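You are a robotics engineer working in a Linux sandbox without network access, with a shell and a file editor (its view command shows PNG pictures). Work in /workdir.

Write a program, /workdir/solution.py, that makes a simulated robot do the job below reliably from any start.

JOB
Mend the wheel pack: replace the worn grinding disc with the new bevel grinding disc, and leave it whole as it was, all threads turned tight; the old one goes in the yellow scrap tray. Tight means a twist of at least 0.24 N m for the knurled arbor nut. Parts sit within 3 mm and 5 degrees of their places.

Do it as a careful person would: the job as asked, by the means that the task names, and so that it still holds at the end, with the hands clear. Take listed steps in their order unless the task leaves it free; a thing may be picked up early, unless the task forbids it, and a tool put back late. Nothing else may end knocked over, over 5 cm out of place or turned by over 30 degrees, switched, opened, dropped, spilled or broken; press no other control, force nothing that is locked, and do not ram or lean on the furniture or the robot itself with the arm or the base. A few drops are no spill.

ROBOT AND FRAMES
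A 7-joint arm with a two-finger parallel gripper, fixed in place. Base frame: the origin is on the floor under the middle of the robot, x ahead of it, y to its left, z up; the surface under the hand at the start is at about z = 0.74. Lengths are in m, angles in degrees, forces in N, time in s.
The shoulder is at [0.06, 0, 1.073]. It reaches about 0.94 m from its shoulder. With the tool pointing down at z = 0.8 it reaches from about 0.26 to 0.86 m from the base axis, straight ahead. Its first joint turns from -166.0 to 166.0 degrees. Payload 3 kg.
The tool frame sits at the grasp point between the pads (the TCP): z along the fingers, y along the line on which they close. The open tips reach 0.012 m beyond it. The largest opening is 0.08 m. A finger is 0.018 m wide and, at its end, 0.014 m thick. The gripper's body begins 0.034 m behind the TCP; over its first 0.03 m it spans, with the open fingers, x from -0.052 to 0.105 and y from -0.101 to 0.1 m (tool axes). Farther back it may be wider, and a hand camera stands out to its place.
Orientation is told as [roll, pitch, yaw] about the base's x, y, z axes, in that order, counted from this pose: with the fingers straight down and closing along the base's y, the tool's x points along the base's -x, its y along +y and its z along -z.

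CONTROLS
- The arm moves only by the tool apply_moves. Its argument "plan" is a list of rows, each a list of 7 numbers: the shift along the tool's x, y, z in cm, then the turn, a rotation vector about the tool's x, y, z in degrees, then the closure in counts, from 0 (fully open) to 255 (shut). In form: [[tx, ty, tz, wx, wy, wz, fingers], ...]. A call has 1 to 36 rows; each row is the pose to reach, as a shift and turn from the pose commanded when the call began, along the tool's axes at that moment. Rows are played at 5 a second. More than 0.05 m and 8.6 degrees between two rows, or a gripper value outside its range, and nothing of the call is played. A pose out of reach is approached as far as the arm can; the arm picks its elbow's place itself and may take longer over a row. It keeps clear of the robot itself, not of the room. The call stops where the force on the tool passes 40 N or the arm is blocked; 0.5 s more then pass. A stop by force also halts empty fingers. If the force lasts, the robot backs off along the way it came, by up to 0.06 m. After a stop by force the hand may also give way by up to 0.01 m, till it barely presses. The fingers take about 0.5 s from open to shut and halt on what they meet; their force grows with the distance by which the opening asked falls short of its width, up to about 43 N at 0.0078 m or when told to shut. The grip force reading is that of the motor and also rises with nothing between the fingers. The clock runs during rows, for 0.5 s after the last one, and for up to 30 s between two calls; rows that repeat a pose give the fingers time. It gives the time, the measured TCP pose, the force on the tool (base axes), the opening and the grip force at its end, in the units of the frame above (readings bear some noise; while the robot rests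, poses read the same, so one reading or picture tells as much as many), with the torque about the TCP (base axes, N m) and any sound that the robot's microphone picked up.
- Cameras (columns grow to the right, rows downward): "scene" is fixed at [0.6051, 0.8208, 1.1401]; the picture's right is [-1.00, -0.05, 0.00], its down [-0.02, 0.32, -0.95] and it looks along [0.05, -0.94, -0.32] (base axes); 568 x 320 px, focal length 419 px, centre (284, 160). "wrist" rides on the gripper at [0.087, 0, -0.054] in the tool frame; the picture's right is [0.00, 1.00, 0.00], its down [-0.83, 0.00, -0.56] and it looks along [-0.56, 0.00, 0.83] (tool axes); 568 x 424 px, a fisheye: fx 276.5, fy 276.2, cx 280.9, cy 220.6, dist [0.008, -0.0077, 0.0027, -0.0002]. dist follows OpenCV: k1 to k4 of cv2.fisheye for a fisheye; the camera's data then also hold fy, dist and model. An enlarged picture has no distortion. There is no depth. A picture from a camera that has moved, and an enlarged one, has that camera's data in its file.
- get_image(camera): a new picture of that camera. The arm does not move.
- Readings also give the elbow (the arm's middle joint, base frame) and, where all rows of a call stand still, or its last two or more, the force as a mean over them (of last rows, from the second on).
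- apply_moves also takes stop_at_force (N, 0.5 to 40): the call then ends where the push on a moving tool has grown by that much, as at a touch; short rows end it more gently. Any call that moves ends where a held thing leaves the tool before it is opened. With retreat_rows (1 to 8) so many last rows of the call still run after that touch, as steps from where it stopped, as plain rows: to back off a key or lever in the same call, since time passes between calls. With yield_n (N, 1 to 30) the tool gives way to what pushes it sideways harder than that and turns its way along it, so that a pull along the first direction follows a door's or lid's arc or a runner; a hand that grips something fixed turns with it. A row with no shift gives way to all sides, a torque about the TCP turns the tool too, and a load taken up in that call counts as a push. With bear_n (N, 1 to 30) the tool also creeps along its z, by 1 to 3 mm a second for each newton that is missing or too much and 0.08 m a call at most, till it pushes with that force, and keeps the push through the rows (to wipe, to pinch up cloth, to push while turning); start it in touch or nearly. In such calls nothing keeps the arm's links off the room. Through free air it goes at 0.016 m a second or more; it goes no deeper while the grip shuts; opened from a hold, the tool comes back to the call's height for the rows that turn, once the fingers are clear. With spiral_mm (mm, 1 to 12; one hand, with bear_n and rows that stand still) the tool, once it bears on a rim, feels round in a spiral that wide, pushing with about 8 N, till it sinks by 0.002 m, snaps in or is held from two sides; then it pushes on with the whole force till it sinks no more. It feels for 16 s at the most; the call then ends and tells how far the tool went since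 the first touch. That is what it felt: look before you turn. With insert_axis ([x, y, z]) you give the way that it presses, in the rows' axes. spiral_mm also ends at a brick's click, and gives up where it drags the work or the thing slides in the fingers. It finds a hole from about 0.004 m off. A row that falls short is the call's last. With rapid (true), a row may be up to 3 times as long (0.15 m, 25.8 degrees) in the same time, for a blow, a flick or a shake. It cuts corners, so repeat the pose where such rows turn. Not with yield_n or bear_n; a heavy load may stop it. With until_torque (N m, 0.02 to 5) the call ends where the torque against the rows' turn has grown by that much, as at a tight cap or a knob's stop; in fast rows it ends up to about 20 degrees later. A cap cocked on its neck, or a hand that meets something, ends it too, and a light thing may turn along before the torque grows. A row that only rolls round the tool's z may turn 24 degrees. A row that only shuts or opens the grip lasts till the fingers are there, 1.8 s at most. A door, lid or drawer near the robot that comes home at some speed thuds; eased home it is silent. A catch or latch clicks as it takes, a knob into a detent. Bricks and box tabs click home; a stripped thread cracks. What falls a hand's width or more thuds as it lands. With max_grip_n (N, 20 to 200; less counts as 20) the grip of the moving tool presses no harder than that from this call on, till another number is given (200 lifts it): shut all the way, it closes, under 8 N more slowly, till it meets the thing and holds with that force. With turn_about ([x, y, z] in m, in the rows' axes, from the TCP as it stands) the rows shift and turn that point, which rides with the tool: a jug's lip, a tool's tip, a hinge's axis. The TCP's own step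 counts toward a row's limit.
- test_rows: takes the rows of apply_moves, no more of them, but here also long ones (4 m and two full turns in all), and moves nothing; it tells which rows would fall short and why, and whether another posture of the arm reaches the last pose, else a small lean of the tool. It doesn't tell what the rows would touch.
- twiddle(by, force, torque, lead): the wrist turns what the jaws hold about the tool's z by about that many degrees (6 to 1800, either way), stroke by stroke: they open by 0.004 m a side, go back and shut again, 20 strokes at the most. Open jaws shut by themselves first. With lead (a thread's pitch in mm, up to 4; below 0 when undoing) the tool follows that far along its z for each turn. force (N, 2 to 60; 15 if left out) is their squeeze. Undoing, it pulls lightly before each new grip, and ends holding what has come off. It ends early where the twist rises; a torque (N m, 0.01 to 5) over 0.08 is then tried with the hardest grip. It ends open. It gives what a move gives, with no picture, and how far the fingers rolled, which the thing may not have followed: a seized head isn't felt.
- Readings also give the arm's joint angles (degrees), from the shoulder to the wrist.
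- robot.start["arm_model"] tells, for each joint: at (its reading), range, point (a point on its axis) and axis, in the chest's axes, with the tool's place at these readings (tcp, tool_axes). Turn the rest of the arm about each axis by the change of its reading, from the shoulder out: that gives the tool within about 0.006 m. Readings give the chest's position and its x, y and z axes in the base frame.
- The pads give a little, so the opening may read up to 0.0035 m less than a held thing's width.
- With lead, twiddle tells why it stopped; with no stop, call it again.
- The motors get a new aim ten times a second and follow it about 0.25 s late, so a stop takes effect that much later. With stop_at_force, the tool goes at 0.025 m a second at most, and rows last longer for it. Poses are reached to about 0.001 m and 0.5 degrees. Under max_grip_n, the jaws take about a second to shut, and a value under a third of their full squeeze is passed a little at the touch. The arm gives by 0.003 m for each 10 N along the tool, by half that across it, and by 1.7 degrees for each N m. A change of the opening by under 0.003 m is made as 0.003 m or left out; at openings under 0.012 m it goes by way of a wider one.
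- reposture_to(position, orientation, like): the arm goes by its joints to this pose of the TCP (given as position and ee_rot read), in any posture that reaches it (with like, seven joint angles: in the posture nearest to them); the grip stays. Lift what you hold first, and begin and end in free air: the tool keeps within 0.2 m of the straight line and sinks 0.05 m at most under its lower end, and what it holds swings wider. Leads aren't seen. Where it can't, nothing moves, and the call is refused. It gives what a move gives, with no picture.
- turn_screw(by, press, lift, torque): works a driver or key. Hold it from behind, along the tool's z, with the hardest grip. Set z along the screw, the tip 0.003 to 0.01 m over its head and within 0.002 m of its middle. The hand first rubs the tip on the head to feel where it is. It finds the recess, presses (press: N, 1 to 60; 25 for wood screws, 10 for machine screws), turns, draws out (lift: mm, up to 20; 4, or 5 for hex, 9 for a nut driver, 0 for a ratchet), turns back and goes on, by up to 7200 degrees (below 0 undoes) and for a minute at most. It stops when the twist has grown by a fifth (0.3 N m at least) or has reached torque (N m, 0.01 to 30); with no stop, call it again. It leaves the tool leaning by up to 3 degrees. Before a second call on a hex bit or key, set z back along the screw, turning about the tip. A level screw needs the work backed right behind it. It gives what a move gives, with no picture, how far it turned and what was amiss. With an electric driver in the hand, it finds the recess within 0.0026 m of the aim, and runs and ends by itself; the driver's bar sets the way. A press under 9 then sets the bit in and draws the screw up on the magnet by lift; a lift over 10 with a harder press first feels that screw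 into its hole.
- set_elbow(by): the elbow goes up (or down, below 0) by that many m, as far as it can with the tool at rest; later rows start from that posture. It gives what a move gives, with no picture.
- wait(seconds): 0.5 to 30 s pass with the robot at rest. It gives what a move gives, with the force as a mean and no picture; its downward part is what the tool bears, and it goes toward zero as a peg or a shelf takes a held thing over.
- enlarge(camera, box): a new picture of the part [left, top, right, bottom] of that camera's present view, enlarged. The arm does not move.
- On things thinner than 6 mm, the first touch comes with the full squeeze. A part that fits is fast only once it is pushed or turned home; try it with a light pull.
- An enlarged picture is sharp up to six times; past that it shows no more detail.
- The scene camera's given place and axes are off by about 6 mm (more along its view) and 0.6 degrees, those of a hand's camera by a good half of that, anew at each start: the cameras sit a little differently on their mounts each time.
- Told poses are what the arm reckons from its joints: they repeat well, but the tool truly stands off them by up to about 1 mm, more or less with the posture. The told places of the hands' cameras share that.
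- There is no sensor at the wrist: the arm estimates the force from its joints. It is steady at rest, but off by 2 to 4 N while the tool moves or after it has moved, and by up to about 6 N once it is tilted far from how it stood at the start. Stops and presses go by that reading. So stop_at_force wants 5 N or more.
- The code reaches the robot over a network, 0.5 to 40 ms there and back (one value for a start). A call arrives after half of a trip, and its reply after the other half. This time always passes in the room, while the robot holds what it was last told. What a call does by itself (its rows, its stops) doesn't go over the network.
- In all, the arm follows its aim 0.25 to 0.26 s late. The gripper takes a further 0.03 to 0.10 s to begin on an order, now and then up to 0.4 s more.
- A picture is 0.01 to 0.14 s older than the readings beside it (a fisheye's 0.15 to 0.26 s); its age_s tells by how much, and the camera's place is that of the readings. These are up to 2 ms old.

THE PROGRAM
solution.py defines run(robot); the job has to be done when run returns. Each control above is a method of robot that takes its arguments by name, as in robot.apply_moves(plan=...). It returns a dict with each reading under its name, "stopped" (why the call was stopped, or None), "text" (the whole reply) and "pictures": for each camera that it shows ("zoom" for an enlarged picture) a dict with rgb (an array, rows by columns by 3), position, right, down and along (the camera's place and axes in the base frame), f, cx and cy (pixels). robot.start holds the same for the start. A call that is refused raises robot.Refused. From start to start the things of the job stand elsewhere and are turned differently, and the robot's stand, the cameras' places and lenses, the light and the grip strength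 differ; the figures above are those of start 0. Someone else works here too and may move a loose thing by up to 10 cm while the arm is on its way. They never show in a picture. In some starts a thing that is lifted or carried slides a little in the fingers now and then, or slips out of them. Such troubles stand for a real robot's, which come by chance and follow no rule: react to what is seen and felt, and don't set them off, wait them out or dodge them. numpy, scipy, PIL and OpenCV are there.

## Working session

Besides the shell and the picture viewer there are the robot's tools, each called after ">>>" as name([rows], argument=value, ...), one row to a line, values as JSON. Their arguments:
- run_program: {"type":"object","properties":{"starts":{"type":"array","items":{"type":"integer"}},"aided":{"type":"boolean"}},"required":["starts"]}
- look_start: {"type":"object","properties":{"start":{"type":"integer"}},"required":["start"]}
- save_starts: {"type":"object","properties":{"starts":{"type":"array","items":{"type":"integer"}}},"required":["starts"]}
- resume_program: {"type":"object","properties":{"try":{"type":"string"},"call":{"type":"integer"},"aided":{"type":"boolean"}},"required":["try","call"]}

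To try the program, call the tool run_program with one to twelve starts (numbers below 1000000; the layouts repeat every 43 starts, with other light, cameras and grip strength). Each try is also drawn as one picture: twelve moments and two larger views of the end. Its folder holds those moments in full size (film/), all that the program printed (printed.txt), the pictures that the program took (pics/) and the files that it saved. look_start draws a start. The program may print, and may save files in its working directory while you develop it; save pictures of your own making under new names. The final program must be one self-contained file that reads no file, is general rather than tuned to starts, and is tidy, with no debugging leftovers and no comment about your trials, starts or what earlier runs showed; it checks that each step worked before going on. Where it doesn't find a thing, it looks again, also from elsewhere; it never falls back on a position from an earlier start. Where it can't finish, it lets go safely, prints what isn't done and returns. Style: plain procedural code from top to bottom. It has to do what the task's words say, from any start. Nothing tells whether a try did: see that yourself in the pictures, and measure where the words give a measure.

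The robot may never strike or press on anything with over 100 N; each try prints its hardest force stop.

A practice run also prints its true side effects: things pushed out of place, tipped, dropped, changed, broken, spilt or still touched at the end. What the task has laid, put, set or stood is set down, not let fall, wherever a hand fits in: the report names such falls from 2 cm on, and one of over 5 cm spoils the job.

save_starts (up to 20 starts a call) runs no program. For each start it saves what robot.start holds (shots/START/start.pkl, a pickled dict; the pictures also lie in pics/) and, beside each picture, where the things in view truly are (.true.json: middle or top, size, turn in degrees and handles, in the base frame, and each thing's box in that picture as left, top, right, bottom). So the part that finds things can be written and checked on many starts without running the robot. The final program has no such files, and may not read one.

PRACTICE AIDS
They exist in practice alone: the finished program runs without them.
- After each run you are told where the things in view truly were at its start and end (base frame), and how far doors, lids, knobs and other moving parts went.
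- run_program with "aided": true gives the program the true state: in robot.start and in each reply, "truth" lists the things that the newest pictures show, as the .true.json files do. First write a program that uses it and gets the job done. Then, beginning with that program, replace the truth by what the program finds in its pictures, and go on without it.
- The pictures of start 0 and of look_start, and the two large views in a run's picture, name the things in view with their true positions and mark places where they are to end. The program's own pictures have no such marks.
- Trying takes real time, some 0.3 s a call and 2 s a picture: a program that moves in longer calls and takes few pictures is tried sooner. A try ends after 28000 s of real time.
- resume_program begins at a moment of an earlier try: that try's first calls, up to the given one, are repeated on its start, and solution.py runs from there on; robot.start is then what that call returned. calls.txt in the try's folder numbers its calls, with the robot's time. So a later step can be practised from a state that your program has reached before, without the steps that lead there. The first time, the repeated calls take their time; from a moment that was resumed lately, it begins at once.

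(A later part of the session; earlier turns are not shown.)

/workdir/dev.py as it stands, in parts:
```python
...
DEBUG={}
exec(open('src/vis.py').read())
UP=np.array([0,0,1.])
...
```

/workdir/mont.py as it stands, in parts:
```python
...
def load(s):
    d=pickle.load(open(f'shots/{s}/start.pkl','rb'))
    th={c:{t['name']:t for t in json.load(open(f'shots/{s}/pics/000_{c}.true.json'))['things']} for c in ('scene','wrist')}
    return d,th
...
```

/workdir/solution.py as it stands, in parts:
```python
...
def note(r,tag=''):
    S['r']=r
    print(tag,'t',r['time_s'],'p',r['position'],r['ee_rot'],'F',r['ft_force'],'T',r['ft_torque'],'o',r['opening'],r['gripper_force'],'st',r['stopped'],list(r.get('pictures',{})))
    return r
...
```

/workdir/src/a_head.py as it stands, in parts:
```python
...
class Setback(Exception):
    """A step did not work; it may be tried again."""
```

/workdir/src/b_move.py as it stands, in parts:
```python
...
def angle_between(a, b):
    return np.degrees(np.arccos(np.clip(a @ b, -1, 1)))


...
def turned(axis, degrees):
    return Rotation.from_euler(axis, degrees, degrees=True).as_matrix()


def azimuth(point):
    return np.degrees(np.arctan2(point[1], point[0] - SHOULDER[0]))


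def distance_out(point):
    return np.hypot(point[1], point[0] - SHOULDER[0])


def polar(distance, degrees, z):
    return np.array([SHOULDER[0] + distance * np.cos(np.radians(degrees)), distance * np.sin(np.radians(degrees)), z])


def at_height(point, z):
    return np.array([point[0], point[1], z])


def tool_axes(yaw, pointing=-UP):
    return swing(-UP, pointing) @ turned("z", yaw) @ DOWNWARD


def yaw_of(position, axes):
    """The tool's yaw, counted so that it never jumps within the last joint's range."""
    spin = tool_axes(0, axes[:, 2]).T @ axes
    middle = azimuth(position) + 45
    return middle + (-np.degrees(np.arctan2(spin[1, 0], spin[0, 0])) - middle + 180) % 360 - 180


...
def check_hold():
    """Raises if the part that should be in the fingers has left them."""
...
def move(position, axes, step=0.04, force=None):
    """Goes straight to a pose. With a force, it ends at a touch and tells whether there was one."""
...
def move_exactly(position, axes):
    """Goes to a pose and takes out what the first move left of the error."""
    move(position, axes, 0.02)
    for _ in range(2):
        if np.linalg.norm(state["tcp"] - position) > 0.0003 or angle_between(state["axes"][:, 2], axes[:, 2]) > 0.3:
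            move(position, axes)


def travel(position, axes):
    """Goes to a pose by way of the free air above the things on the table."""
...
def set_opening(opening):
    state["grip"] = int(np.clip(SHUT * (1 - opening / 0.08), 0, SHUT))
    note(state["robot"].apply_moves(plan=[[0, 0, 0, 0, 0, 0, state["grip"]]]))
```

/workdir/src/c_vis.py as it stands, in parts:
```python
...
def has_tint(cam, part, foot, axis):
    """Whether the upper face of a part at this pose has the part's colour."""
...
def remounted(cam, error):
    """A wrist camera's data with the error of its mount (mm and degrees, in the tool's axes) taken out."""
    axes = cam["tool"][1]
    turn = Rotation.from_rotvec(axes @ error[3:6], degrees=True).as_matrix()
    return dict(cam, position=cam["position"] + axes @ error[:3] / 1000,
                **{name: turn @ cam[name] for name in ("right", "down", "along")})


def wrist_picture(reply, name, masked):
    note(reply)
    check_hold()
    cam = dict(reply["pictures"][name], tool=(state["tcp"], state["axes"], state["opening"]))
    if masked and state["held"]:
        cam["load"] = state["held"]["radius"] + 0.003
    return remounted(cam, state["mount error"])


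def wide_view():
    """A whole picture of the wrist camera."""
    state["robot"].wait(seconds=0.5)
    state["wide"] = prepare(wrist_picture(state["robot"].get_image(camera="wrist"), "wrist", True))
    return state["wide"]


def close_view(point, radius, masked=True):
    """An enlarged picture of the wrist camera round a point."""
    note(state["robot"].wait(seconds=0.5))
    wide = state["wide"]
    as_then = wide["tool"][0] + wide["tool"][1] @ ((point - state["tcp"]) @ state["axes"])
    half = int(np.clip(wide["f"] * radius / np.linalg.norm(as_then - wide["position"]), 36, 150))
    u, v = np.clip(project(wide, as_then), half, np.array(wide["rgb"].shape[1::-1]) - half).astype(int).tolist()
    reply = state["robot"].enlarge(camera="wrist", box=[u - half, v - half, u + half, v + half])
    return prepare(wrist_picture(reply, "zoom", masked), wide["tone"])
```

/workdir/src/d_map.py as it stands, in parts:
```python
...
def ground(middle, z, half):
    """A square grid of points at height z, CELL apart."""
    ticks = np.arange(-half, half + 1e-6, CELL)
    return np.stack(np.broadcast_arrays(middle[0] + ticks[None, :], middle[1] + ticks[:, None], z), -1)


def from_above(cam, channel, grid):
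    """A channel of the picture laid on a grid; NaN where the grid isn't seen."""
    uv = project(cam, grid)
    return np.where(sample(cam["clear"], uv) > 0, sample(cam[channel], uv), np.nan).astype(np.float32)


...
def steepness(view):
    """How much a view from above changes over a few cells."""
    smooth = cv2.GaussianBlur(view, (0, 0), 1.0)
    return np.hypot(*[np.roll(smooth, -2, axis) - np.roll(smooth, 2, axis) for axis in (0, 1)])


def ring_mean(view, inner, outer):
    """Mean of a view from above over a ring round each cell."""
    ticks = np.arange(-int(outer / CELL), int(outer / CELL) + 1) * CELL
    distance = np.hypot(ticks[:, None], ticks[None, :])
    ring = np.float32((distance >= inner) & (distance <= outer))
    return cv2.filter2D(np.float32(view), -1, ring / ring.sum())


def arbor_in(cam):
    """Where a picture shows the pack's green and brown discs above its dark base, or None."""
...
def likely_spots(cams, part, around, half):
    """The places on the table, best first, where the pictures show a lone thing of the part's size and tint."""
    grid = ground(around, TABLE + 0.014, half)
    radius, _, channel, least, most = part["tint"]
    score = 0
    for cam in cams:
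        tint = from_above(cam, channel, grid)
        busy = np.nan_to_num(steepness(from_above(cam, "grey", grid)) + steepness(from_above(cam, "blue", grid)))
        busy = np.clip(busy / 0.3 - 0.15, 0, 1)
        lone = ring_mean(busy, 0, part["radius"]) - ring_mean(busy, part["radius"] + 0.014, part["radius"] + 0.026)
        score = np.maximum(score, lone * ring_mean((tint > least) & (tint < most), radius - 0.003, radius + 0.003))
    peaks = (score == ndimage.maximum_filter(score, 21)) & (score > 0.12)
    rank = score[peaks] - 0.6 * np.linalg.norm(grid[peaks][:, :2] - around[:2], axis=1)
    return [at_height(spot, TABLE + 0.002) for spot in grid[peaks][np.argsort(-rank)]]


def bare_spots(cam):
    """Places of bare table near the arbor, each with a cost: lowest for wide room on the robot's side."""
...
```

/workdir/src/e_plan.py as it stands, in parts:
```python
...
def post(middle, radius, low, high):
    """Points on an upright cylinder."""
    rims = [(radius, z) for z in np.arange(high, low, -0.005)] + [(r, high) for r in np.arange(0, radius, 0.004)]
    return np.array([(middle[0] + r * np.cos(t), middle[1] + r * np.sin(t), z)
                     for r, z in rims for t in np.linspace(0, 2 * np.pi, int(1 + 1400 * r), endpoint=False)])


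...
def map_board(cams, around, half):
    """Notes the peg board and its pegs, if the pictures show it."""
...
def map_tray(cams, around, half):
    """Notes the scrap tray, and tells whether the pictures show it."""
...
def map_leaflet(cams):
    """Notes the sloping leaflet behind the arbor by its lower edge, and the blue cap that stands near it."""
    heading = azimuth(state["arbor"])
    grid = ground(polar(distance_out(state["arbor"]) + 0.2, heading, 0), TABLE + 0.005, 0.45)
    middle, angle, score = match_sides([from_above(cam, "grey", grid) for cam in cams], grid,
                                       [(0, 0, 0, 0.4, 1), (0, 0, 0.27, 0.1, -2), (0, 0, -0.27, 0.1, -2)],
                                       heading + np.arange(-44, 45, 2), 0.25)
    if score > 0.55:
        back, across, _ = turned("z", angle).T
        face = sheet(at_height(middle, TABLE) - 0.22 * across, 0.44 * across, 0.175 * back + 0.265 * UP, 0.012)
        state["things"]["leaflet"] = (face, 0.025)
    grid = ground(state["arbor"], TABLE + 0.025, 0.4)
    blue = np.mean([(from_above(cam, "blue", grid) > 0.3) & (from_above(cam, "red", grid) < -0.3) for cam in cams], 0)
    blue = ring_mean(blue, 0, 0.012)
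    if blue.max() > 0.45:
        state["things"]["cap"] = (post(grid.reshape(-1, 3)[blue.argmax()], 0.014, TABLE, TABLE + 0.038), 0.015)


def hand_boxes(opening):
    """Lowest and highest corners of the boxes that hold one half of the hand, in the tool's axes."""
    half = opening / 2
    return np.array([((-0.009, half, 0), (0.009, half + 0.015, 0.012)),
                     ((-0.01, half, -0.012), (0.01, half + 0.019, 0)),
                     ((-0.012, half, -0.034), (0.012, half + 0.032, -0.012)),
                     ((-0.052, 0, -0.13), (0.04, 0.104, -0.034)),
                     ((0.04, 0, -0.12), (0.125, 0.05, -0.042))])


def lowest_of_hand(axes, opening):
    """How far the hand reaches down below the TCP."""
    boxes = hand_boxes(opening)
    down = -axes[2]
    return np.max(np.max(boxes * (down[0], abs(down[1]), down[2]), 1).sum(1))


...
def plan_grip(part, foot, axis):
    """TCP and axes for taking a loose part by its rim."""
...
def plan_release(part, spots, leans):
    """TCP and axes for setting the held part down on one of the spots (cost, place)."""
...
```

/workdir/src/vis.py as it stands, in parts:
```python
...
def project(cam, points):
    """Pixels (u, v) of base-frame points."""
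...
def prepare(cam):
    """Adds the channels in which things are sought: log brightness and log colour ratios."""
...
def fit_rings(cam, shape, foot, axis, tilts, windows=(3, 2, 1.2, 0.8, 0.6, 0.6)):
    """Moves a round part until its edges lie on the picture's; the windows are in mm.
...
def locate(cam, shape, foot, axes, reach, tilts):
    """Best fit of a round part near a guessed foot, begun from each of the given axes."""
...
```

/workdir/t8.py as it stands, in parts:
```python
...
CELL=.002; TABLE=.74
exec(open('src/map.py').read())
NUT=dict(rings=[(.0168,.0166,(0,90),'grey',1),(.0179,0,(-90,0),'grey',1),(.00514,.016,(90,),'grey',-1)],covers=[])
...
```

```bash
cd /workdir && cat > src/f_find.py <<'E'
# ---------------------------------------------------------------- finding things

def on_arbor(place):
    return place[2] > TABLE + 0.09


def look_from(place, back=0.0, z=CRUISE, spin=0, aside=0):
    """Takes the hand over a place, or so far short of it and so many degrees aside."""
    heading = azimuth(place) + aside
    travel(polar(np.clip(distance_out(place) - back, 0.38, 0.785), heading, z), tool_axes(heading + spin))


def sight(part, foot, reach=0.012, axes=(UP,), in_hand=False):
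    """Looks closely for a part near a guessed foot: (foot, axis, camera), or None."""
    cam = close_view(foot + part["height"] / 2 * axes[0], part["radius"] + reach + 0.008, not in_hand)
    if on_arbor(foot) and not in_hand and part is not NUT and part is not NUT_HOME:
        stud = [(0.0065 if z > 0.146 else 0.0105, TABLE + z - foot[2]) for z in np.arange(0.164, 0.122, -0.005)]
        part = dict(part, covers=part.get("covers", []) + stud)
    found, axis, share = locate(cam, part, foot, axes, reach, "hold" in part)
    if share < 0.55 or np.linalg.norm(found - foot) > reach + 0.03 or not has_tint(cam, part, found, axis):
        return None
    if not in_hand and angle_between(axis, UP) < np.degrees(0.0015 / part["radius"]):
        found, axis, _ = fit_rings(cam, part, found, UP, False, (0.8, 0.6, 0.6))
    return found, axis, cam


def along_sight(cam, point, z):
    """The point at height z that the camera sees in line with the given one."""
    eye = cam["position"]
    return eye + (point - eye) * (z - eye[2]) / (point[2] - eye[2])


def find_arbor():
    """Finds the wheel pack roughly, and then from close by."""
    for heading in (None, 30, -20, 80):
        if heading is not None:
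            travel(polar(0.45, heading, 1.08), tool_axes(heading))
        place = arbor_in(wide_view())
        if place is None:
            place = arbor_in(prepare(dict(state["robot"].get_image(camera="scene")["pictures"]["scene"])))
        if place is not None:
            look_from(place, 0.14, 1.06)
            place = arbor_in(wide_view())
        if place is not None:
            state["arbor"] = place
            return
    raise Setback("the wheel pack is not in sight")


def calibrate(sightings):
    """Finds the error of the wrist camera's mount from sightings of the nut with the hand turned differently."""
    def misses(guess):
        top = at_height(state["arbor"][:2] + guess[6:] / 1000, STUD_TOP)
        out = [guess[:3] / 4, guess[3:6] / 0.4]
        for foot, _, cam in sightings:
            seen = foot + (STUD_TOP - NUT["seat"]) * UP
            distance = np.linalg.norm(seen - cam["position"])
            true = remounted(cam, guess)
            out.append((project(true, top) - project(cam, seen)) / cam["f"] * distance / 0.00025)
            out.append([(np.linalg.norm(top - true["position"]) / distance - 1) / 0.007])
        return np.concatenate(out)

    fit = optimize.least_squares(misses, np.zeros(8), loss="soft_l1", f_scale=2)
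    if np.median(np.abs(fit.fun)) > 2:
        raise Setback("the sightings of the nut disagree")
    state["mount error"] = fit.x[:6]
    state["arbor"] = state["arbor"] + (*fit.x[6:] / 1000, 0)


def survey():
    """Finds the pack, the tray, the new disc and what stands near them, and calibrates the wrist camera."""
    state["mount error"] = np.zeros(6)
    find_arbor()
    cams = [state["wide"]]
    for aside in (-20, 20):
        look_from(state["arbor"], 0.14, 1.06, aside=aside)
        cams.append(wide_view())
    sightings = []
    for spin, z in ((None, None), (135, 0.95), (90, 0.935), (45, 0.925), (-45, 0.935)):
        if spin is not None:
            move(at_height(state["arbor"], z), tool_axes(azimuth(state["arbor"]) + spin))
        seen = sight(NUT_HOME, at_height(state["arbor"], NUT["seat"]), 0.024)
        if seen:
            sightings.append(seen)
            state["arbor"] = at_height(seen[0], TABLE)
        elif spin is None:
            raise Setback("the nut is not in sight")
    if len(sightings) < 4:
        raise Setback("the nut is not seen clearly")
    calibrate(sightings)
    arbor = state["arbor"]
    state["places"] = {part["name"]: at_height(arbor, part["seat"]) for part in (NUT, FLANGE, WORN)}
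    cams = [remounted(cam, state["mount error"]) for cam in cams]
    map_leaflet(cams)
    map_board(cams, arbor, 0.55)
    for aside in (None, 40, -40):
        if aside:
            look_from(arbor, 0.1, 1.06, aside=aside)
            cams.append(wide_view())
        spots = likely_spots(cams, NEW, arbor, 0.5)
        if spots and map_tray(cams, arbor, 0.55):
            state["places"][NEW["name"]] = spots[0]
            return
    raise Setback("the scrap tray or the new disc is not in sight")


def over_pack(spin=0):
    """Takes the hand over the pack and measures its axis anew. Gives the foot of its topmost part."""
    mounted = [part for part in (NUT, FLANGE, WORN, NEW) if on_arbor(state["places"][part["name"]])]
    top = (mounted + [SPACER])[0]
    for reach in (0.008, 0.02):
        travel(at_height(state["arbor"], CRUISE), tool_axes(azimuth(state["arbor"]) + spin))
        seen = sight(top, at_height(state["arbor"], top["seat"]), reach)
        if seen:
            foot, _, cam = seen
            seated = abs(foot[2] - top["seat"]) < 0.003
            state["arbor"] = at_height(along_sight(cam, foot, top["seat"]) if seated else foot, TABLE)
            return foot
        find_arbor()
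    raise Setback(f"the {top['name']} is not seen on the pack")


def find_loose(part):
    """Looks for a part where it was last, then round about. Gives its foot and axis."""
    last = state["places"][part["name"]]
    for back, z, aside in ((0, CRUISE, 0), (0.14, 1.06, 0), (0.1, 1.06, -25), (0.1, 1.06, 25), (0.35, 1.06, 0)):
        look_from(last, back, z, aside=aside)
        for spot in likely_spots([wide_view()], part, last, 0.4)[:3]:
            if np.linalg.norm((spot - last)[:2]) > 0.03 or back:
                look_from(spot)
                wide_view()
            seen = sight(part, spot, 0.016)
            if seen and TABLE - 0.008 < seen[0][2] < TABLE + 0.035:
                state["places"][part["name"]] = seen[0]
                return seen[:2]
    raise Setback(f"the {part['name']} is not in sight")


def find_tray():
    """Takes the hand over the scrap tray and measures its place anew."""
    for back, z, aside in ((0.02, 0.98, 0), (0.14, 1.06, 0), (0.1, 1.06, 25), (0.1, 1.06, -25)):
        look_from(state["tray"][0], back, z, aside=aside)
        for _ in range(3):
            last = state["tray"][0]
            if not map_tray([wide_view()], last, 0.35):
                break
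            if np.linalg.norm(state["tray"][0] - last) < 0.025 and z < 1:
                return
            z = 0.98
            look_from(state["tray"][0], 0.02, z)
    raise Setback("the scrap tray is not in sight")


def measure_hold(part):
    """Notes how the part sits in the fingers, and tells whether that is straight and true."""
    tcp, axes = state["tcp"], state["axes"]
    guesses = [axes @ turned("y", lean) @ -UP for lean in (0, -20, 20)]
    seen = sight(part, tcp + part["hold"] * axes[:, 2], 0.008, guesses, True)
    if not seen:
        state["in hand"] = (part["hold"] * UP, -UP)
        return False
    offset, axis = (seen[0] - tcp) @ axes, seen[1] @ axes
    state["in hand"] = (offset, axis)
    return (angle_between(axis, -UP) < np.degrees(0.0012 / part["radius"]) and np.hypot(*offset[:2]) < 0.002
            and -0.0025 < offset[2] - part["hold"] < 0.005)


E
cat > src/g_job.py <<'E'
# ---------------------------------------------------------------- handling the parts

def close_on(part):
    set_opening(0)
    if abs(state["opening"] - part["width"]) > 0.003:
        raise Setback(f"the fingers did not close on the {part['name']}")
    state["held"] = part


def release(part):
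    """Opens the fingers a little and leaves the part where it is."""
    state["held"] = None
    state["places"][part["name"]] = state["tcp"] + state["axes"] @ state["in hand"][0]
    set_opening(part["width"] + 0.009)


def reach_down(tcp, axes):
    """Lowers the open fingers round a part."""
    move_exactly(tcp - 0.025 * axes[:, 2], axes)
    if move(tcp, axes, 0.004, force=7) and np.linalg.norm(state["tcp"] - tcp) > 0.003:
        raise Setback("the fingers met something on their way down")


def unscrew():
    """Turns the nut that lies between the fingers off its thread, and holds it."""
    for _ in range(6):
        stopped = note(state["robot"].twiddle(by=-720, force=30, lead=-PITCH, torque=1.0))["stopped"]
        if stopped and "come off" in stopped:
            return close_on(NUT)
        if stopped:
            raise Setback(f"the nut does not turn ({stopped})")
    raise Setback("the nut has not come off")


def take_off(part):
    """Takes the topmost part off the arbor."""
    spin = -45 if part is NUT else 0
    set_opening(part["width"] + 0.014)
    foot = over_pack(spin)
    z = part["seat"] if abs(foot[2] - part["seat"]) < 0.003 else foot[2]
    axes = tool_axes(azimuth(state["arbor"]) + spin)
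    reach_down(at_height(state["arbor"], z + part["hold"]), axes)
    if part is NUT:
        unscrew()
    else:
        close_on(part)
    if move(at_height(state["tcp"], STUD_TOP + 0.022), state["axes"], 0.004, force=12):
        state["held"] = None
        raise Setback(f"the {part['name']} sticks on the arbor")
    state["places"][part["name"]] = at_height(state["arbor"], TABLE)
    move(at_height(state["tcp"], CRUISE), state["axes"])


def pick_up(part):
    """Picks a loose part up."""
    set_opening(part["width"] + 0.013)
    foot, axis = find_loose(part)
    map_board([state["wide"]], foot, 0.35)
    tcp, axes = plan_grip(part, foot, axis)
    travel(tcp - 0.06 * axes[:, 2], axes)
    seen = sight(part, foot, 0.008, (axis,))
    if not seen or np.linalg.norm(seen[0] - foot) > 0.006:
        raise Setback(f"the {part['name']} is no longer where it was")
    if seen[0][2] < TABLE + 0.003 and seen[1] is UP:
        tcp = tcp + along_sight(seen[2], seen[0], TABLE) - foot
    else:
        tcp = tcp + seen[0] - foot
    tcp[2] = max(tcp[2], TABLE + 0.001 + lowest_of_hand(axes, part["width"] + 0.013))
    reach_down(tcp, axes)
    close_on(part)
    move(tcp - 0.05 * axes[:, 2], axes, 0.015)


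def fetch(part):
    if state["held"] is part:
        return
    if on_arbor(state["places"][part["name"]]):
        take_off(part)
    else:
        pick_up(part)


def set_down(part, spots, leans):
    """Sets the held part down on the best of the spots and draws the hand back."""
    measure_hold(part)
    tcp, axes = plan_release(part, spots, leans)
    travel(tcp + 0.04 * UP, axes)
    move_exactly(tcp + 0.025 * UP, axes)
    move(tcp - 0.004 * UP, axes, 0.002, force=6)
    if state["tcp"][2] > tcp[2] + 0.012:
        raise Setback(f"the {part['name']} met something on its way down")
    release(part)
    move(state["tcp"] - 0.06 * axes[:, 2], axes, 0.02)


def lay_aside(part):
    """Lays a part flat on a bare piece of the table."""
    fetch(part)
    for aside in (0, -15, 15):
        look_from(state["arbor"], 0.16, 1.02, aside=aside)
        spots = bare_spots(wide_view())
        if spots:
            break
    else:
        raise Setback("no bare piece of table is in sight")
    set_down(part, spots, (0,))
    seen = sight(part, state["places"][part["name"]])
    state["places"][part["name"]] = seen[0] if seen else find_loose(part)[0]


def lies_in_tray(foot):
    middle, turn = state["tray"]
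    return np.all(np.abs((foot - middle) @ turn) < (0.048, 0.038, 0.016))


def scrap(part):
    """Lays a part in the scrap tray."""
    fetch(part)
    find_tray()
    middle, turn = state["tray"]
    spots = [(40 * np.hypot(x, y), middle + turn @ (x, y, 0))
             for x in np.linspace(-0.033, 0.033, 7) for y in np.linspace(-0.023, 0.023, 5)]
    set_down(part, sorted(spots, key=lambda spot: spot[0]), range(-30, 31, 5))
    seen = sight(part, at_height(state["places"][part["name"]], TRAY_FLOOR))
    if not lies_in_tray(seen[0] if seen else find_loose(part)[0]):
        raise Setback(f"the {part['name']} does not lie in the tray")


def lower_onto_pack(part, spin, rest):
    """Brings a part over the stud and lowers it until its foot stands at the height of its rest."""
    fetch(part)
    straight = measure_hold(part)
    if straight:
        over_pack(spin)
        straight = measure_hold(part)
    if not straight:
        lay_aside(part)
        raise Setback(f"the {part['name']} sat askew in the fingers")
    offset, axis = state["in hand"]
    axes = tool_axes(azimuth(state["arbor"]) + spin)
    if part is NUT:
        offset = offset[2] * UP
    move_exactly(at_height(state["arbor"], STUD_TOP + 0.006) - axes @ offset, axes)
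    move(at_height(state["arbor"], rest - 0.003) - axes @ offset, axes, 0.003, force=8)
    if (state["tcp"] + axes @ offset)[2] > rest + 0.003:
        raise Setback(f"the {part['name']} did not go down on the arbor")


def mount(part):
    """Slides a part on to the arbor and checks that it is seated."""
    lower_onto_pack(part, 0, part["seat"])
    release(part)
    if abs(over_pack()[2] - part["seat"]) > 0.0025:
        raise Setback(f"the {part['name']} is not seated")


def screw_on():
    """Starts the nut on the stud, turns it down on to the flange and checks that it is there."""
    lower_onto_pack(NUT, 135, NUT["seat"] + 0.0105)
    state["held"] = None
    state["places"][NUT["name"]] = at_height(state["arbor"], NUT["seat"])
    lowest = NUT["seat"] + state["in hand"][0][2] - 0.0015
    for _ in range(6):
        turns = np.clip((state["tcp"][2] - lowest) / PITCH * 1000, 0.5, 2)
        reply = note(state["robot"].twiddle(by=round(360 * turns), force=20, lead=PITCH, torque=0.3))
        if reply["stopped"] or state["tcp"][2] < lowest:
            break
    set_opening(NUT["width"] + 0.014)
    if abs(over_pack(45)[2] - NUT["seat"]) > 0.0025:
        raise Setback("the nut has not gone down on to the flange")


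def roll(degrees):
    """Turns the tool on the spot, and gives the twist that it feels then."""
    note(state["robot"].apply_moves(plan=[[0, 0, 0, 0, 0, degrees, state["grip"]]]))
    return state["twist"]


def tighten():
    """Turns the nut on in small steps until the twist is well past what counts as tight."""
    set_opening(NUT["width"] + 0.014)
    over_pack(110)
    reach_down(at_height(state["arbor"], NUT["seat"] + NUT["hold"]), tool_axes(azimuth(state["arbor"]) + 110))
    idle = np.median([roll(2) for _ in range(5)])
    close_on(NUT)
    state["held"] = None
    twists = []
    for _ in range(80):
        twists.append(roll(2) - idle)
        twist = np.median(twists[-3:]) if len(twists) > 2 else 0
        # Once it is tight, a twist that has stopped growing means that the whole arbor turns along.
        if twist > 1.8 * TIGHT or np.sum(np.array(twists) > 1.3 * TIGHT) > 7:
            break
    set_opening(NUT["width"] + 0.014)
    move(at_height(state["tcp"], CRUISE), state["axes"], 0.02)
    if max(twist, np.median(twists[-8:])) < 1.3 * TIGHT:
        raise Setback("the nut is not tight yet")
    print(f"The nut is tight: {twist:.2f} N m.")


def check_result():
    """Looks at the pack and the tray once more, and leaves the hand high above the table."""
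    if abs(over_pack()[2] - NUT["seat"]) > 0.0025:
        raise Setback("the pack does not have its old height")
    find_tray()
    if not lies_in_tray(find_loose(WORN)[0]):
        scrap(WORN)
    look_from(state["arbor"], 0.2, 1.08)


# ---------------------------------------------------------------- the job

def back_off():
    """Takes the hand up into free air; it keeps hold of a part that it carries."""
    if not state["held"] and state["opening"] < 0.07:
        set_opening(state["opening"] + 0.009 if state["grip"] == SHUT else state["opening"])
    if state["tcp"][2] < CRUISE:
        move(at_height(state["tcp"], CRUISE), state["axes"], 0.01)


def see_through(step, *parts):
    """Does a step, anew after each setback. Tells whether it has worked."""
    for attempt in range(8):
        try:
            if attempt:
                back_off()
            step(*parts)
            return True
        except (Setback, state["robot"].Refused) as setback:
            print(f"Setback: {setback}.")
    return False


def run(robot):
    state.clear()
    state.update({"robot": robot, "held": None, "grip": 0, "things": {}, "mount error": np.zeros(6)})
    note(robot.start)
    steps = [("find the things of the job", survey),
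             ("take the nut off", lay_aside, NUT),
             ("take the flange off", lay_aside, FLANGE),
             ("put the worn disc in the scrap tray", scrap, WORN),
             ("fit the new disc", mount, NEW),
             ("put the flange back", mount, FLANGE),
             ("screw the nut on", screw_on),
             ("tighten the nut", tighten),
             ("check the result", check_result)]
    for number, (_, step, *parts) in enumerate(steps):
        if not see_through(step, *parts):
            if state["held"]:
                see_through(lay_aside, state["held"])
            see_through(back_off)
            print("Not done: " + "; ".join(text for text, *_ in steps[number:]) + ".")
            return
    print("The wheel pack is mended.")
E
cat > src/z_dev.py <<'E'


# ================================================================ development logging (not part of the program)
import time as _time, traceback as _tb, pickle as _pk, builtins as _b
_LOG = []
def _r(x, n=4):
    if isinstance(x, dict): return x.get("name", "cam")
    if isinstance(x, np.ndarray): return np.round(x, n).tolist() if x.size < 10 else "arr"
    if isinstance(x, (tuple, list)): return [_r(y, n) for y in x[:4]]
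    if isinstance(x, (float, np.floating)): return round(float(x), n)
    return x
def _log(*a): _LOG.append(" ".join(str(x) for x in a))
def print(*a):
    _log("PRINT", *a); _b.print(*a)
class _Proxy:
    def __init__(s, r): s.r = r; s.n = 0; s.Refused = r.Refused; s.start = r.start; s.t = 0
    def __getattr__(s, name):
        f = getattr(s.r, name)
        def call(**k):
            s.n += 1
            y = f(**k); s.t = y.get("time_s")
            if name == "apply_moves":
                _log("   ", s.n, "t%.0f" % y["time_s"], "mv%d" % len(k["plan"]), "g%d" % k["plan"][-1][6], k.get("stop_at_force", ""), y["position"], y["ee_rot"], "F", y["ft_force"], "Tz", y["ft_torque"][2], "o", y["opening"], "j", np.round(y["joint angles"]).astype(int).tolist(), (y["stopped"] or "")[:150], "SOUND " + str(y.get("sound")) if y.get("sound") else "")
            elif name == "twiddle":
                _log("   ", s.n, "t%.0f" % y["time_s"], name, k, y["position"], y["ee_rot"], "F", y["ft_force"], "o", y["opening"], "j", np.round(y["joint angles"]).astype(int).tolist(), y.get("fingers rolled"), y["stopped"])
            elif name != "wait": _log("   ", s.n, name, k.get("camera"), k.get("box", ""))
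            return y
        return call
def _wrap(name, show):
    f = globals()[name]
    def g(*a, **k):
        t = _time.process_time()
        if show is None: _log("STEP", name, _r(a), "call", state["robot"].n); _STATES[state["robot"].n, name] = _pk.dumps({k: v for k, v in state.items() if k not in ("robot", "wide")})
        y = f(*a, **k)
        if show: _log("  >", name, show(a, y), "%.1fs" % (_time.process_time() - t))
        return y
    globals()[name] = g
_STATES = {}
def _pose(a, y):
    return _r(y[0]), "spin %.0f lean %.0f" % (yaw_of(y[0], y[1]) - azimuth(y[0]), angle_between(y[1][:, 2], -UP))
_wrap("locate", lambda a, y: (a[1]["name"], _r(y[0]), "tilt %.1f share %.2f" % (angle_between(y[1], UP), y[2]), "tint", has_tint(a[0], a[1], y[0], y[1])))
_wrap("measure_hold", lambda a, y: (_r(state["in hand"][0] * 1000, 1), _r(np.degrees(state["in hand"][1][:2]), 1), y))
_wrap("over_pack", lambda a, y: (_r(y), _r(state["arbor"])))
_wrap("calibrate", lambda a, y: (_r(state["mount error"], 1), _r(state["arbor"])))
_wrap("match_sides", lambda a, y: (a[2][0][3], _r(y)))
_wrap("arbor_in", lambda a, y: _r(y))
_wrap("likely_spots", lambda a, y: _r(y, 3))
_wrap("map_leaflet", lambda a, y: {k: _r(v[0].mean(0), 3) for k, v in state["things"].items()})
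_wrap("plan_grip", _pose); _wrap("plan_release", _pose)
for _n in "survey lay_aside scrap mount screw_on tighten check_result take_off pick_up back_off".split(): _wrap(_n, None)
_run = run
def run(robot):
    p = _Proxy(robot)
    try: _run(p)
    except Exception: print(_tb.format_exc()[-900:])
    _b.print("sim time", p.t, "calls", p.n)
    open("log.txt", "w").write("\n".join(_LOG)); _pk.dump(_STATES, open("states.pkl", "wb"))
E
cat > build.py <<'E'
import sys,glob
parts=sorted(glob.glob('src/[a-g]_*.py'))+([] if 'final' in sys.argv else ['src/z_dev.py'])
open('solution.py','w').write(''.join(open(p).read() for p in parts))
E
mkdir -p old && mv src/vis.py src/map.py old/ && sed -i "s#src/vis.py#old/vis.py#" dev.py && sed -i "s#src/map.py#old/map.py#" t*.py && cp solution.py old/collect.py && python build.py && cat > t10.py <<'E'
import sys,glob,json,pickle,time,numpy as np,cv2
exec(''.join(open(p).read() for p in sorted(glob.glob('src/[a-g]_*.py'))))
np.set_printoptions(precision=4,suppress=True,linewidth=200)
def rd(f,opening=.08,err=np.zeros(6),tone=None,load=None):
    c=json.load(open(f[:-4]+'.json')); c={k:(np.array(v) if isinstance(v,list) else v) for k,v in c.items()}
    c['rgb']=cv2.imread(f)[:,:,::-1].copy()
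    if 'scene' not in f:
        M=np.array([[0,1,0],[-.8264,0,-.563],[-.563,0,.8264]]).T
        R=np.stack([c['right'],c['down'],c['along']],1)@M.T
        c['tool']=(c['position']-R@[.0875,-.0008,-.0531],R,opening); c['load']=load; c=remounted(c,err)
    return prepare(c,tone)
def truths(s):
    th={}
    for c in ('scene','wrist'):
        for t in json.load(open(f'shots/{s%43}/pics/000_{c}.true.json'))['things']: th[t['name']]=t
    return th
E
cat > t11.py <<'E'
exec(open('t10.py').read()); CAL=pickle.load(open('v/cal.pkl','rb'))
bad=[]
for s in range(46):
    d=pickle.load(open(f'shots/{s}/start.pkl','rb')); A=np.array(truths(s)['grinding arbor']['centre'])[:2]; o=[]
    for n in ('scene','wrist'):
        p=arbor_in(rd(f'shots/{s}/pics/000_{n}.png')); o.append(None if p is None else int(np.linalg.norm(p[:2]-A)*1e3))
    bad.append(tuple(o))
print(bad)
for s in CAL:
    T={}
    for d in pickle.load(open(f'runs/010_start{s}/data.pkl','rb')):
        for t in d[-1] or []: T[t['name']]=t
    A=at_height(T['grinding arbor']['centre'],TABLE); cams=[rd(f,err=CAL[s][:6]) for f in sorted(glob.glob(f'runs/010_start{s}/pics/*wrist.png'))[1:6]]
    state.clear(); state.update(things={},arbor=A,places={},held=None); t0=time.time()
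    map_leaflet(cams[:3]); map_board(cams[:3],A,.55); ok=map_tray(cams[:3],A,.55); e0=state['tray'][0]-T['yellow scrap tray']['top']; sp=likely_spots(cams[:3],NEW,A,.5)
    ok2=map_tray(cams[4:],state['tray'][0],.35); e1=state['tray'][0]-T['yellow scrap tray']['top']
    D=np.array(T['bevel grinding disc']['centre']); b=bare_spots(cams[1])
    print(s,list(state['things']),'arb',(arbor_in(cams[1])-A)[:2].round(3),'cap',(state['things']['cap'][0].mean(0)-T['blue sealing cap']['centre'])[:2].round(3) if 'cap' in state['things'] else None,'tray',ok,e0[:2].round(3),ok2,e1[:2].round(3),'disc',len(sp),(sp[0]-D)[:2].round(3),'bare',len(b),b and (b[0][0].round(2),(b[0][1]-A)[:2].round(2)),round(time.time()-t0,1))
    t0=time.time(); tcp,ax=plan_grip(NEW,D-[0,0,.007],UP); print('    grip',round(distance_out(D),3),tcp-D,round(yaw_of(tcp,ax)-azimuth(tcp)),round(angle_between(ax[:,2],-UP)),round(time.time()-t0,1),end='')
    middle,turn=state['tray']; state['in hand']=(WORN['hold']*UP,-UP)
    spots = [(40 * np.hypot(x, y), middle + turn @ (x, y, 0)) for x in np.linspace(-0.033, 0.033, 7) for y in np.linspace(-0.023, 0.023, 5)]
    t0=time.time(); tcp,ax=plan_release(WORN,sorted(spots,key=lambda s:s[0]),range(-30,31,5)); print('    tray',round(distance_out(middle),3),(tcp-middle)@turn,round(yaw_of(tcp,ax)-azimuth(tcp)),round(angle_between(ax[:,2],-UP)),round(time.time()-t0,1))
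E
python t11.py
```

```text
[(51, 4), (8, 16), (40, 2), (26, 9), (10, 1), (22, 7), (14, 8), (11, 3), (39, 4), (46, 7), (14, 2), (16, 7), (24, 9), (5, 3), (8, 1), (38, 1), (3, 4), (14, 4), (4, 4), (14, 3), (7, 2), (23, 11), (15, 2), (10, 5), (8, 4), (10, None), (14, 2), (8, 2), (4, 3), (2, 5), (42, 5), (9, 7), (31, 2), (9, 4), (7, 6), (19, 1), (5, 13), (19, 6), (43, 5), (7, 3), (19, 4), (32, 4), (17, 12), (9, 4), (42, None), (6, None)]
28 ['leaflet', 'cap', 'board', 'collars', 'pegs', 'tray'] arb [0.002 0.002] cap [-0.007 -0.007] tray True [ 0.001 -0.005] True [ 0.001 -0.001] disc 8 [-0.003 -0.011] bare 12 (np.float64(0.05), array([-0.07, -0.15])) 2.0
    grip 0.834 [-0.     -0.0028  0.0084] 30 15 0.7    tray 0.764 [0.    0.    0.013] 20 0 0.1
30 ['leaflet', 'cap', 'board', 'collars', 'pegs', 'tray'] arb [ 0.002 -0.001] cap [-0.014 -0.011] tray True [-0.001 -0.005] True [-0.002 -0.   ] disc 8 [-0.402  0.194] bare 12 (np.float64(0.02), array([-0.12, -0.12])) 2.0
    grip 0.856 [-0.0035 -0.0036  0.0119] 10 20 0.3    tray 0.691 [0.    0.    0.013] 10 0 0.1
32 ['leaflet', 'cap', 'board', 'collars', 'pegs', 'tray'] arb [-0.002 -0.001] cap [-0.015 -0.009] tray True [-0.003 -0.003] True [-0.003 -0.001] disc 9 [-0.005 -0.005] bare 12 (np.float64(0.04), array([-0.14, -0.09])) 2.0
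    grip 0.716 [0.     0.     0.0065] 60 0 0.1    tray 0.628 [0.    0.    0.013] -30 0 0.1
36 ['leaflet', 'cap', 'board', 'collars', 'pegs', 'tray'] arb [0.001 0.   ] cap [ 0.    -0.002] tray True [ 0.001 -0.006] True [ 0.001 -0.001] disc 10 [ 0.002 -0.002] bare 12 (np.float64(0.04), array([-0.1 , -0.14])) 1.9
    grip 0.8 [-0.0006 -0.0016  0.0079] 40 10 0.1    tray 0.791 [0.    0.    0.013] 30 0 0.2
41 ['leaflet', 'cap', 'board', 'collars', 'pegs', 'tray'] arb [0.002 0.004] cap [-0.008 -0.006] tray True [ 0.    -0.004] True [0.003 0.001] disc 12 [ 0.002 -0.002] bare 12 (np.float64(0.06), array([-0.12, -0.12])) 1.7
    grip 0.751 [0.     0.     0.0095] 0 0 0.2    tray 0.892 [0.0003 0.0287 0.0271] 0 30 0.2
42 ['leaflet', 'cap', 'board', 'collars', 'pegs', 'tray'] arb [ 0.002 -0.001] cap [ 0.001 -0.003] tray True [ 0.    -0.005] True [ 0.001 -0.002] disc 8 [-0.002 -0.005] bare 12 (np.float64(0.75), array([-0.18, -0.13])) 2.0
    grip 0.632 [0.     0.     0.0065] 0 0 0.0    tray 0.751 [0.    0.    0.013] 0 0 0.1
17 ['leaflet', 'cap', 'board', 'collars', 'pegs', 'tray'] arb [0.005 0.001] cap [ 0.002 -0.001] tray True [ 0.003 -0.004] True [ 0.003 -0.001] disc 9 [ 0.001 -0.001] bare 12 (np.float64(1.06), array([-0.09, -0.21])) 1.5
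    grip 0.628 [0.     0.     0.0065] -70 0 0.1    tray 0.668 [0.    0.    0.013] 20 0 0.1
10 ['leaflet', 'cap', 'board', 'collars', 'pegs', 'tray'] arb [0.004 0.   ] cap [-0.004 -0.005] tray True [ 0.001 -0.008] True [ 0.003 -0.001] disc 7 [0.006 0.001] bare 12 (np.float64(0.07), array([-0.13, -0.12])) 1.7
    grip 0.578 [0.     0.     0.0065] -30 0 0.1    tray 0.758 [0.    0.    0.013] 0 0 0.1
```

```bash
cd /workdir && python - <<'E'
s=open('src/d_map.py').read()
a=s.index('        tint = from_above(cam, channel, grid)'); b=s.index('    peaks = (score ==')
s=s[:a]+'''        tint, grey, blue = (from_above(cam, name, grid) for name in (channel, "grey", "blue"))
        busy = np.clip(np.nan_to_num(steepness(grey) + steepness(blue)) / 0.3 - 0.15, 0, 1)
        lone = ring_mean(busy, 0, part["radius"]) - 0.7 * ring_mean(busy, part["radius"] + 0.014, part["radius"] + 0.026)
        face = ring_mean((tint > least) & (tint < most), radius - 0.003, radius + 0.003)
        hub = ring_mean(blue > -0.4, 0.008, 0.014)
        score = np.maximum(score, lone * (face * hub) ** 2)
'''+s[b:]
s=s.replace("rank = score[peaks] - 0.6 *","rank = score[peaks] - 0.5 *")
open('src/d_map.py','w').write(s)
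s=open('src/e_plan.py').read()
a=s.index('    grid = ground(state["arbor"], TABLE + 0.025, 0.4)'); b=s.index('def hand_boxes')
s=s[:a]+'''

def map_cap(cams, around):
    """Notes the blue cap that stands near the leaflet, if the pictures show it."""
    grid = ground(around, TABLE + 0.018, 0.4)
    blue = np.mean([(from_above(cam, "blue", grid) > 0.3) & (from_above(cam, "red", grid) < -0.3) for cam in cams], 0)
    blue = ring_mean(blue, 0, 0.014)
    if blue.max() > 0.45:
        peak = grid.reshape(-1, 3)[blue.argmax()]
        middle = grid[(blue > 0.7 * blue.max()) & (np.linalg.norm(grid - peak, axis=2) < 0.04)].mean(0)
        state["things"]["cap"] = (post(middle, 0.014, TABLE, TABLE + 0.038), 0.015)


'''+s[b:]
s=s.replace("by its lower edge, and the blue cap that stands near it.","by its lower edge, if the pictures show it.")
open('src/e_plan.py','w').write(s)
s=open('src/f_find.py').read()
s=s.replace("    map_leaflet(cams)\n","    map_leaflet(cams)\n    map_cap(cams, arbor)\n")
open('src/f_find.py','w').write(s)
s=open('src/g_job.py').read()
s=s.replace('''    map_board([state["wide"]], foot, 0.35)
''','''    map_board([state["wide"]], foot, 0.35)
    map_cap([state["wide"]], foot)
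''')
open('src/g_job.py','w').write(s)
s=open('t11.py').read()
s=s.replace("map_leaflet(cams[:3]);","map_leaflet(cams[:3]); map_cap(cams[:3],A);").replace("for s in range(46)","for s in range(0)")
s=s[:s.index("    t0=time.time(); tcp,ax=plan_grip")]+"    sp=likely_spots(cams[3:4],NEW,D,.4); map_cap(cams[3:4],D); print('    ',len(sp),(sp[0]-D)[:2].round(3),(state['things']['cap'][0].mean(0)-T['blue sealing cap']['centre'])[:2].round(3))\n"
s=s.replace("list(state['things']),","").replace(",'bare',len(b),b and (b[0][0].round(2),(b[0][1]-A)[:2].round(2))","")
open('t11.py','w').write(s)
E
python t11.py; python build.py
```

```text
[]
28 arb [0.002 0.002] cap [-0.    -0.001] tray True [ 0.001 -0.005] True [ 0.001 -0.001] disc 1 [-0.001 -0.003] 2.1
     1 [-0.002  0.   ] [0.    0.001]
30 arb [ 0.002 -0.001] cap [-0.003 -0.004] tray True [-0.001 -0.005] True [-0.002 -0.   ] disc 2 [0.006 0.002] 2.1
     1 [0. 0.] [-0.     0.001]
32 arb [-0.002 -0.001] cap [-0.006 -0.005] tray True [-0.003 -0.003] True [-0.003 -0.001] disc 2 [-0.005 -0.003] 2.0
     1 [-0.002 -0.002] [0. 0.]
36 arb [0.001 0.   ] cap [ 0.    -0.002] tray True [ 0.001 -0.006] True [ 0.001 -0.001] disc 2 [ 0.002 -0.002] 1.8
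     1 [0. 0.] [-0.     0.003]
41 arb [0.002 0.004] cap [0. 0.] tray True [ 0.    -0.004] True [0.003 0.001] disc 2 [ 0.002 -0.002] 1.7
     1 [0. 0.] [-0.002 -0.002]
42 arb [ 0.002 -0.001] cap [ 0.001 -0.003] tray True [ 0.    -0.005] True [ 0.001 -0.002] disc 3 [-0.002 -0.003] 1.8
     1 [-0.002 -0.004] [ 0.001 -0.002]
17 arb [0.005 0.001] cap [ 0.003 -0.001] tray True [ 0.003 -0.004] True [ 0.003 -0.001] disc 4 [ 0.001 -0.001] 1.9
     1 [0.002 0.   ] [0.004 0.002]
10 arb [0.004 0.   ] cap [ 0.002 -0.001] tray True [ 0.001 -0.008] True [ 0.003 -0.001] disc 1 [0.006 0.001] 1.6
     1 [0.004 0.002] [0.002 0.003]
```

>>> run_program(starts=[0,30,41])

```text
start 0: the program ran to its end; ended at 1 s after 2 calls; force stops 0; side effects: none; picture: runs/011_start0/film.png
truly, at the start (base frame, m): grinding arbor middle [0.619, 0.014, 0.822], turned -79.0 degrees; blue spacer middle [0.619, 0.014, 0.792], turned -79.0 degrees; flat grinding disc middle [0.619, 0.014, 0.804], turned -79.0 degrees; red spacer middle [0.619, 0.014, 0.817], turned -79.0 degrees; conical grinding disc middle [0.619, 0.014, 0.834], turned -79.0 degrees; purple spacer middle [0.619, 0.014, 0.853], turned -79.0 degrees; bevel grinding disc middle [0.755, -0.247, 0.759], turned 98.0 degrees; clamp flange middle [0.619, 0.014, 0.882], turned -79.0 degrees; knurled arbor nut middle [0.619, 0.014, 0.896], turned -79.0 degrees; worn grinding disc middle [0.619, 0.014, 0.869], turned -79.0 degrees; yellow scrap tray top [0.613, 0.195, 0.744], turned -117.0 degrees
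truly, at the end (base frame, m): grinding arbor middle [0.619, 0.014, 0.822], turned -79.0 degrees; blue spacer middle [0.619, 0.014, 0.792], turned -79.0 degrees; flat grinding disc middle [0.619, 0.014, 0.804], turned -79.0 degrees; red spacer middle [0.619, 0.014, 0.817], turned -79.0 degrees; conical grinding disc middle [0.619, 0.014, 0.834], turned -79.0 degrees; purple spacer middle [0.619, 0.014, 0.853], turned -79.0 degrees; bevel grinding disc middle [0.755, -0.247, 0.759], turned 98.0 degrees; clamp flange middle [0.619, 0.014, 0.882], turned -79.0 degrees; knurled arbor nut middle [0.619, 0.014, 0.896], turned -79.0 degrees; worn grinding disc middle [0.619, 0.014, 0.869], turned -79.0 degrees; yellow scrap tray top [0.613, 0.195, 0.744], turned -117.0 degrees
line 1124, in run
    if not see_through(step, *parts):
           ~~~~~~~~~~~^^^^^^^^^^^^^^
  File "solution.py", line 1103, in see_through
    step(*parts)
    ~~~~^^^^^^^^
  File "solution.py", line 1164, in g
    y = f(*a, **k)
  File "solution.py", line 780, in survey
    find_arbor()
    ~~~~~~~~~~^^
  File "solution.py", line 745, in find_arbor
    place = arbor_in(wide_view())
                     ~~~~~~~~~^^
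  File "solution.py", line 395, in wide_view
    state["wide"] = prepare(wrist_picture(state["robot"].get_image(camera="wrist"), "wrist", True))
                            ~~~~~~~~~~~~~^^^^^^^^^^^^^^^^^^^^^^^^^^^^^^^^^^^^^^^^^^^^^^^^^^^^^^^^^
  File "solution.py", line 384, in wrist_picture
    note(reply)
    ~~~~^^^^^^^
  File "solution.py", line 104, in note
    state["tcp"] = np.array(reply["position"])
                            ~~~~~^^^^^^^^^^^^
KeyError: 'position'

sim time None calls 2

start 30: the program ran to its end; ended at 1 s after 2 calls; force stops 0; side effects: none; picture: runs/011_start30/film.png
truly, at the start (base frame, m): grinding arbor middle [0.519, 0.47, 0.822], turned -3.0 degrees; flat grinding disc middle [0.519, 0.47, 0.804], turned -3.0 degrees; red spacer middle [0.519, 0.47, 0.817], turned -3.0 degrees; conical grinding disc middle [0.519, 0.47, 0.834], turned -3.0 degrees; purple spacer middle [0.519, 0.47, 0.853], turned -3.0 degrees; bevel grinding disc middle [0.751, 0.506, 0.753], turned 79.0 degrees; clamp flange middle [0.519, 0.47, 0.882], turned -3.0 degrees; knurled arbor nut middle [0.519, 0.47, 0.896], turned -3.0 degrees; worn grinding disc middle [0.519, 0.47, 0.869], turned -3.0 degrees; yellow scrap tray top [0.353, 0.627, 0.744], turned -50.0 degrees
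truly, at the end (base frame, m): grinding arbor middle [0.519, 0.47, 0.822], turned -3.0 degrees; flat grinding disc middle [0.519, 0.47, 0.804], turned -3.0 degrees; red spacer middle [0.519, 0.47, 0.817], turned -3.0 degrees; conical grinding disc middle [0.519, 0.47, 0.834], turned -3.0 degrees; purple spacer middle [0.519, 0.47, 0.853], turned -3.0 degrees; bevel grinding disc middle [0.751, 0.506, 0.753], turned 79.0 degrees; clamp flange middle [0.519, 0.47, 0.882], turned -3.0 degrees; knurled arbor nut middle [0.519, 0.47, 0.896], turned -3.0 degrees; worn grinding disc middle [0.519, 0.47, 0.869], turned -3.0 degrees; yellow scrap tray top [0.353, 0.627, 0.744], turned -50.0 degrees
line 1124, in run
    if not see_through(step, *parts):
           ~~~~~~~~~~~^^^^^^^^^^^^^^
  File "solution.py", line 1103, in see_through
    step(*parts)
    ~~~~^^^^^^^^
  File "solution.py", line 1164, in g
    y = f(*a, **k)
  File "solution.py", line 780, in survey
    find_arbor()
    ~~~~~~~~~~^^
  File "solution.py", line 745, in find_arbor
    place = arbor_in(wide_view())
                     ~~~~~~~~~^^
  File "solution.py", line 395, in wide_view
    state["wide"] = prepare(wrist_picture(state["robot"].get_image(camera="wrist"), "wrist", True))
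                            ~~~~~~~~~~~~~^^^^^^^^^^^^^^^^^^^^^^^^^^^^^^^^^^^^^^^^^^^^^^^^^^^^^^^^^
  File "solution.py", line 384, in wrist_picture
    note(reply)
    ~~~~^^^^^^^
  File "solution.py", line 104, in note
    state["tcp"] = np.array(reply["position"])
                            ~~~~~^^^^^^^^^^^^
KeyError: 'position'

sim time None calls 2

start 41: the program ran to its end; ended at 1 s after 2 calls; force stops 0; side effects: none; picture: runs/011_start41/film.png
truly, at the start (base frame, m): grinding arbor middle [0.59, 0.566, 0.822], turned -27.0 degrees; flat grinding disc middle [0.59, 0.566, 0.804], turned -27.0 degrees; red spacer middle [0.59, 0.566, 0.817], turned -27.0 degrees; conical grinding disc middle [0.59, 0.566, 0.834], turned -27.0 degrees; purple spacer middle [0.59, 0.566, 0.853], turned -27.0 degrees; bevel grinding disc middle [0.754, 0.288, 0.752], turned 68.0 degrees; clamp flange middle [0.59, 0.566, 0.882], turned -27.0 degrees; knurled arbor nut middle [0.59, 0.566, 0.896], turned -27.0 degrees; worn grinding disc middle [0.59, 0.566, 0.869], turned -27.0 degrees; yellow scrap tray top [0.455, 0.797, 0.744], turned -24.0 degrees
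truly, at the end (base frame, m): grinding arbor middle [0.59, 0.566, 0.822], turned -27.0 degrees; flat grinding disc middle [0.59, 0.566, 0.804], turned -27.0 degrees; red spacer middle [0.59, 0.566, 0.817], turned -27.0 degrees; conical grinding disc middle [0.59, 0.566, 0.834], turned -27.0 degrees; purple spacer middle [0.59, 0.566, 0.853], turned -27.0 degrees; bevel grinding disc middle [0.754, 0.288, 0.752], turned 68.0 degrees; clamp flange middle [0.59, 0.566, 0.882], turned -27.0 degrees; knurled arbor nut middle [0.59, 0.566, 0.896], turned -27.0 degrees; worn grinding disc middle [0.59, 0.566, 0.869], turned -27.0 degrees; yellow scrap tray top [0.455, 0.797, 0.744], turned -24.0 degrees
line 1124, in run
    if not see_through(step, *parts):
           ~~~~~~~~~~~^^^^^^^^^^^^^^
  File "solution.py", line 1103, in see_through
    step(*parts)
    ~~~~^^^^^^^^
  File "solution.py", line 1164, in g
    y = f(*a, **k)
  File "solution.py", line 780, in survey
    find_arbor()
    ~~~~~~~~~~^^
  File "solution.py", line 745, in find_arbor
    place = arbor_in(wide_view())
                     ~~~~~~~~~^^
  File "solution.py", line 395, in wide_view
    state["wide"] = prepare(wrist_picture(state["robot"].get_image(camera="wrist"), "wrist", True))
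                            ~~~~~~~~~~~~~^^^^^^^^^^^^^^^^^^^^^^^^^^^^^^^^^^^^^^^^^^^^^^^^^^^^^^^^^
  File "solution.py", line 384, in wrist_picture
    note(reply)
    ~~~~^^^^^^^
  File "solution.py", line 104, in note
    state["tcp"] = np.array(reply["position"])
                            ~~~~~^^^^^^^^^^^^
KeyError: 'position'

sim time None calls 2
```

```bash
cd /workdir && python - <<'E'
s=open('src/c_vis.py').read()
s=s.replace('''def wrist_picture(reply, name, masked):
    note(reply)
    check_hold()
    cam = dict(reply["pictures"][name], tool''','''def come_to_rest():
    note(state["robot"].wait(seconds=0.5))
    check_hold()


def wrist_picture(reply, name, masked):
    cam = dict(reply["pictures"][name], tool''')
s=s.replace('''    state["robot"].wait(seconds=0.5)
    state["wide"]''','''    come_to_rest()
    state["wide"]''').replace('''    note(state["robot"].wait(seconds=0.5))
    wide = ''','''    come_to_rest()
    wide = ''')
open('src/c_vis.py','w').write(s)
s=open('src/z_dev.py').read()
s=s.replace('s.t = y.get("time_s")','s.t = y.get("time_s", s.t)').replace("[-900:]","[-450:]")
open('src/z_dev.py','w').write(s)
E
python build.py; wc -l src/*.py
```

```text
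   54 src/a_head.py
  111 src/b_move.py
  247 src/c_vis.py
  123 src/d_map.py
  175 src/e_plan.py
  168 src/f_find.py
  255 src/g_job.py
   57 src/z_dev.py
 1190 total
```

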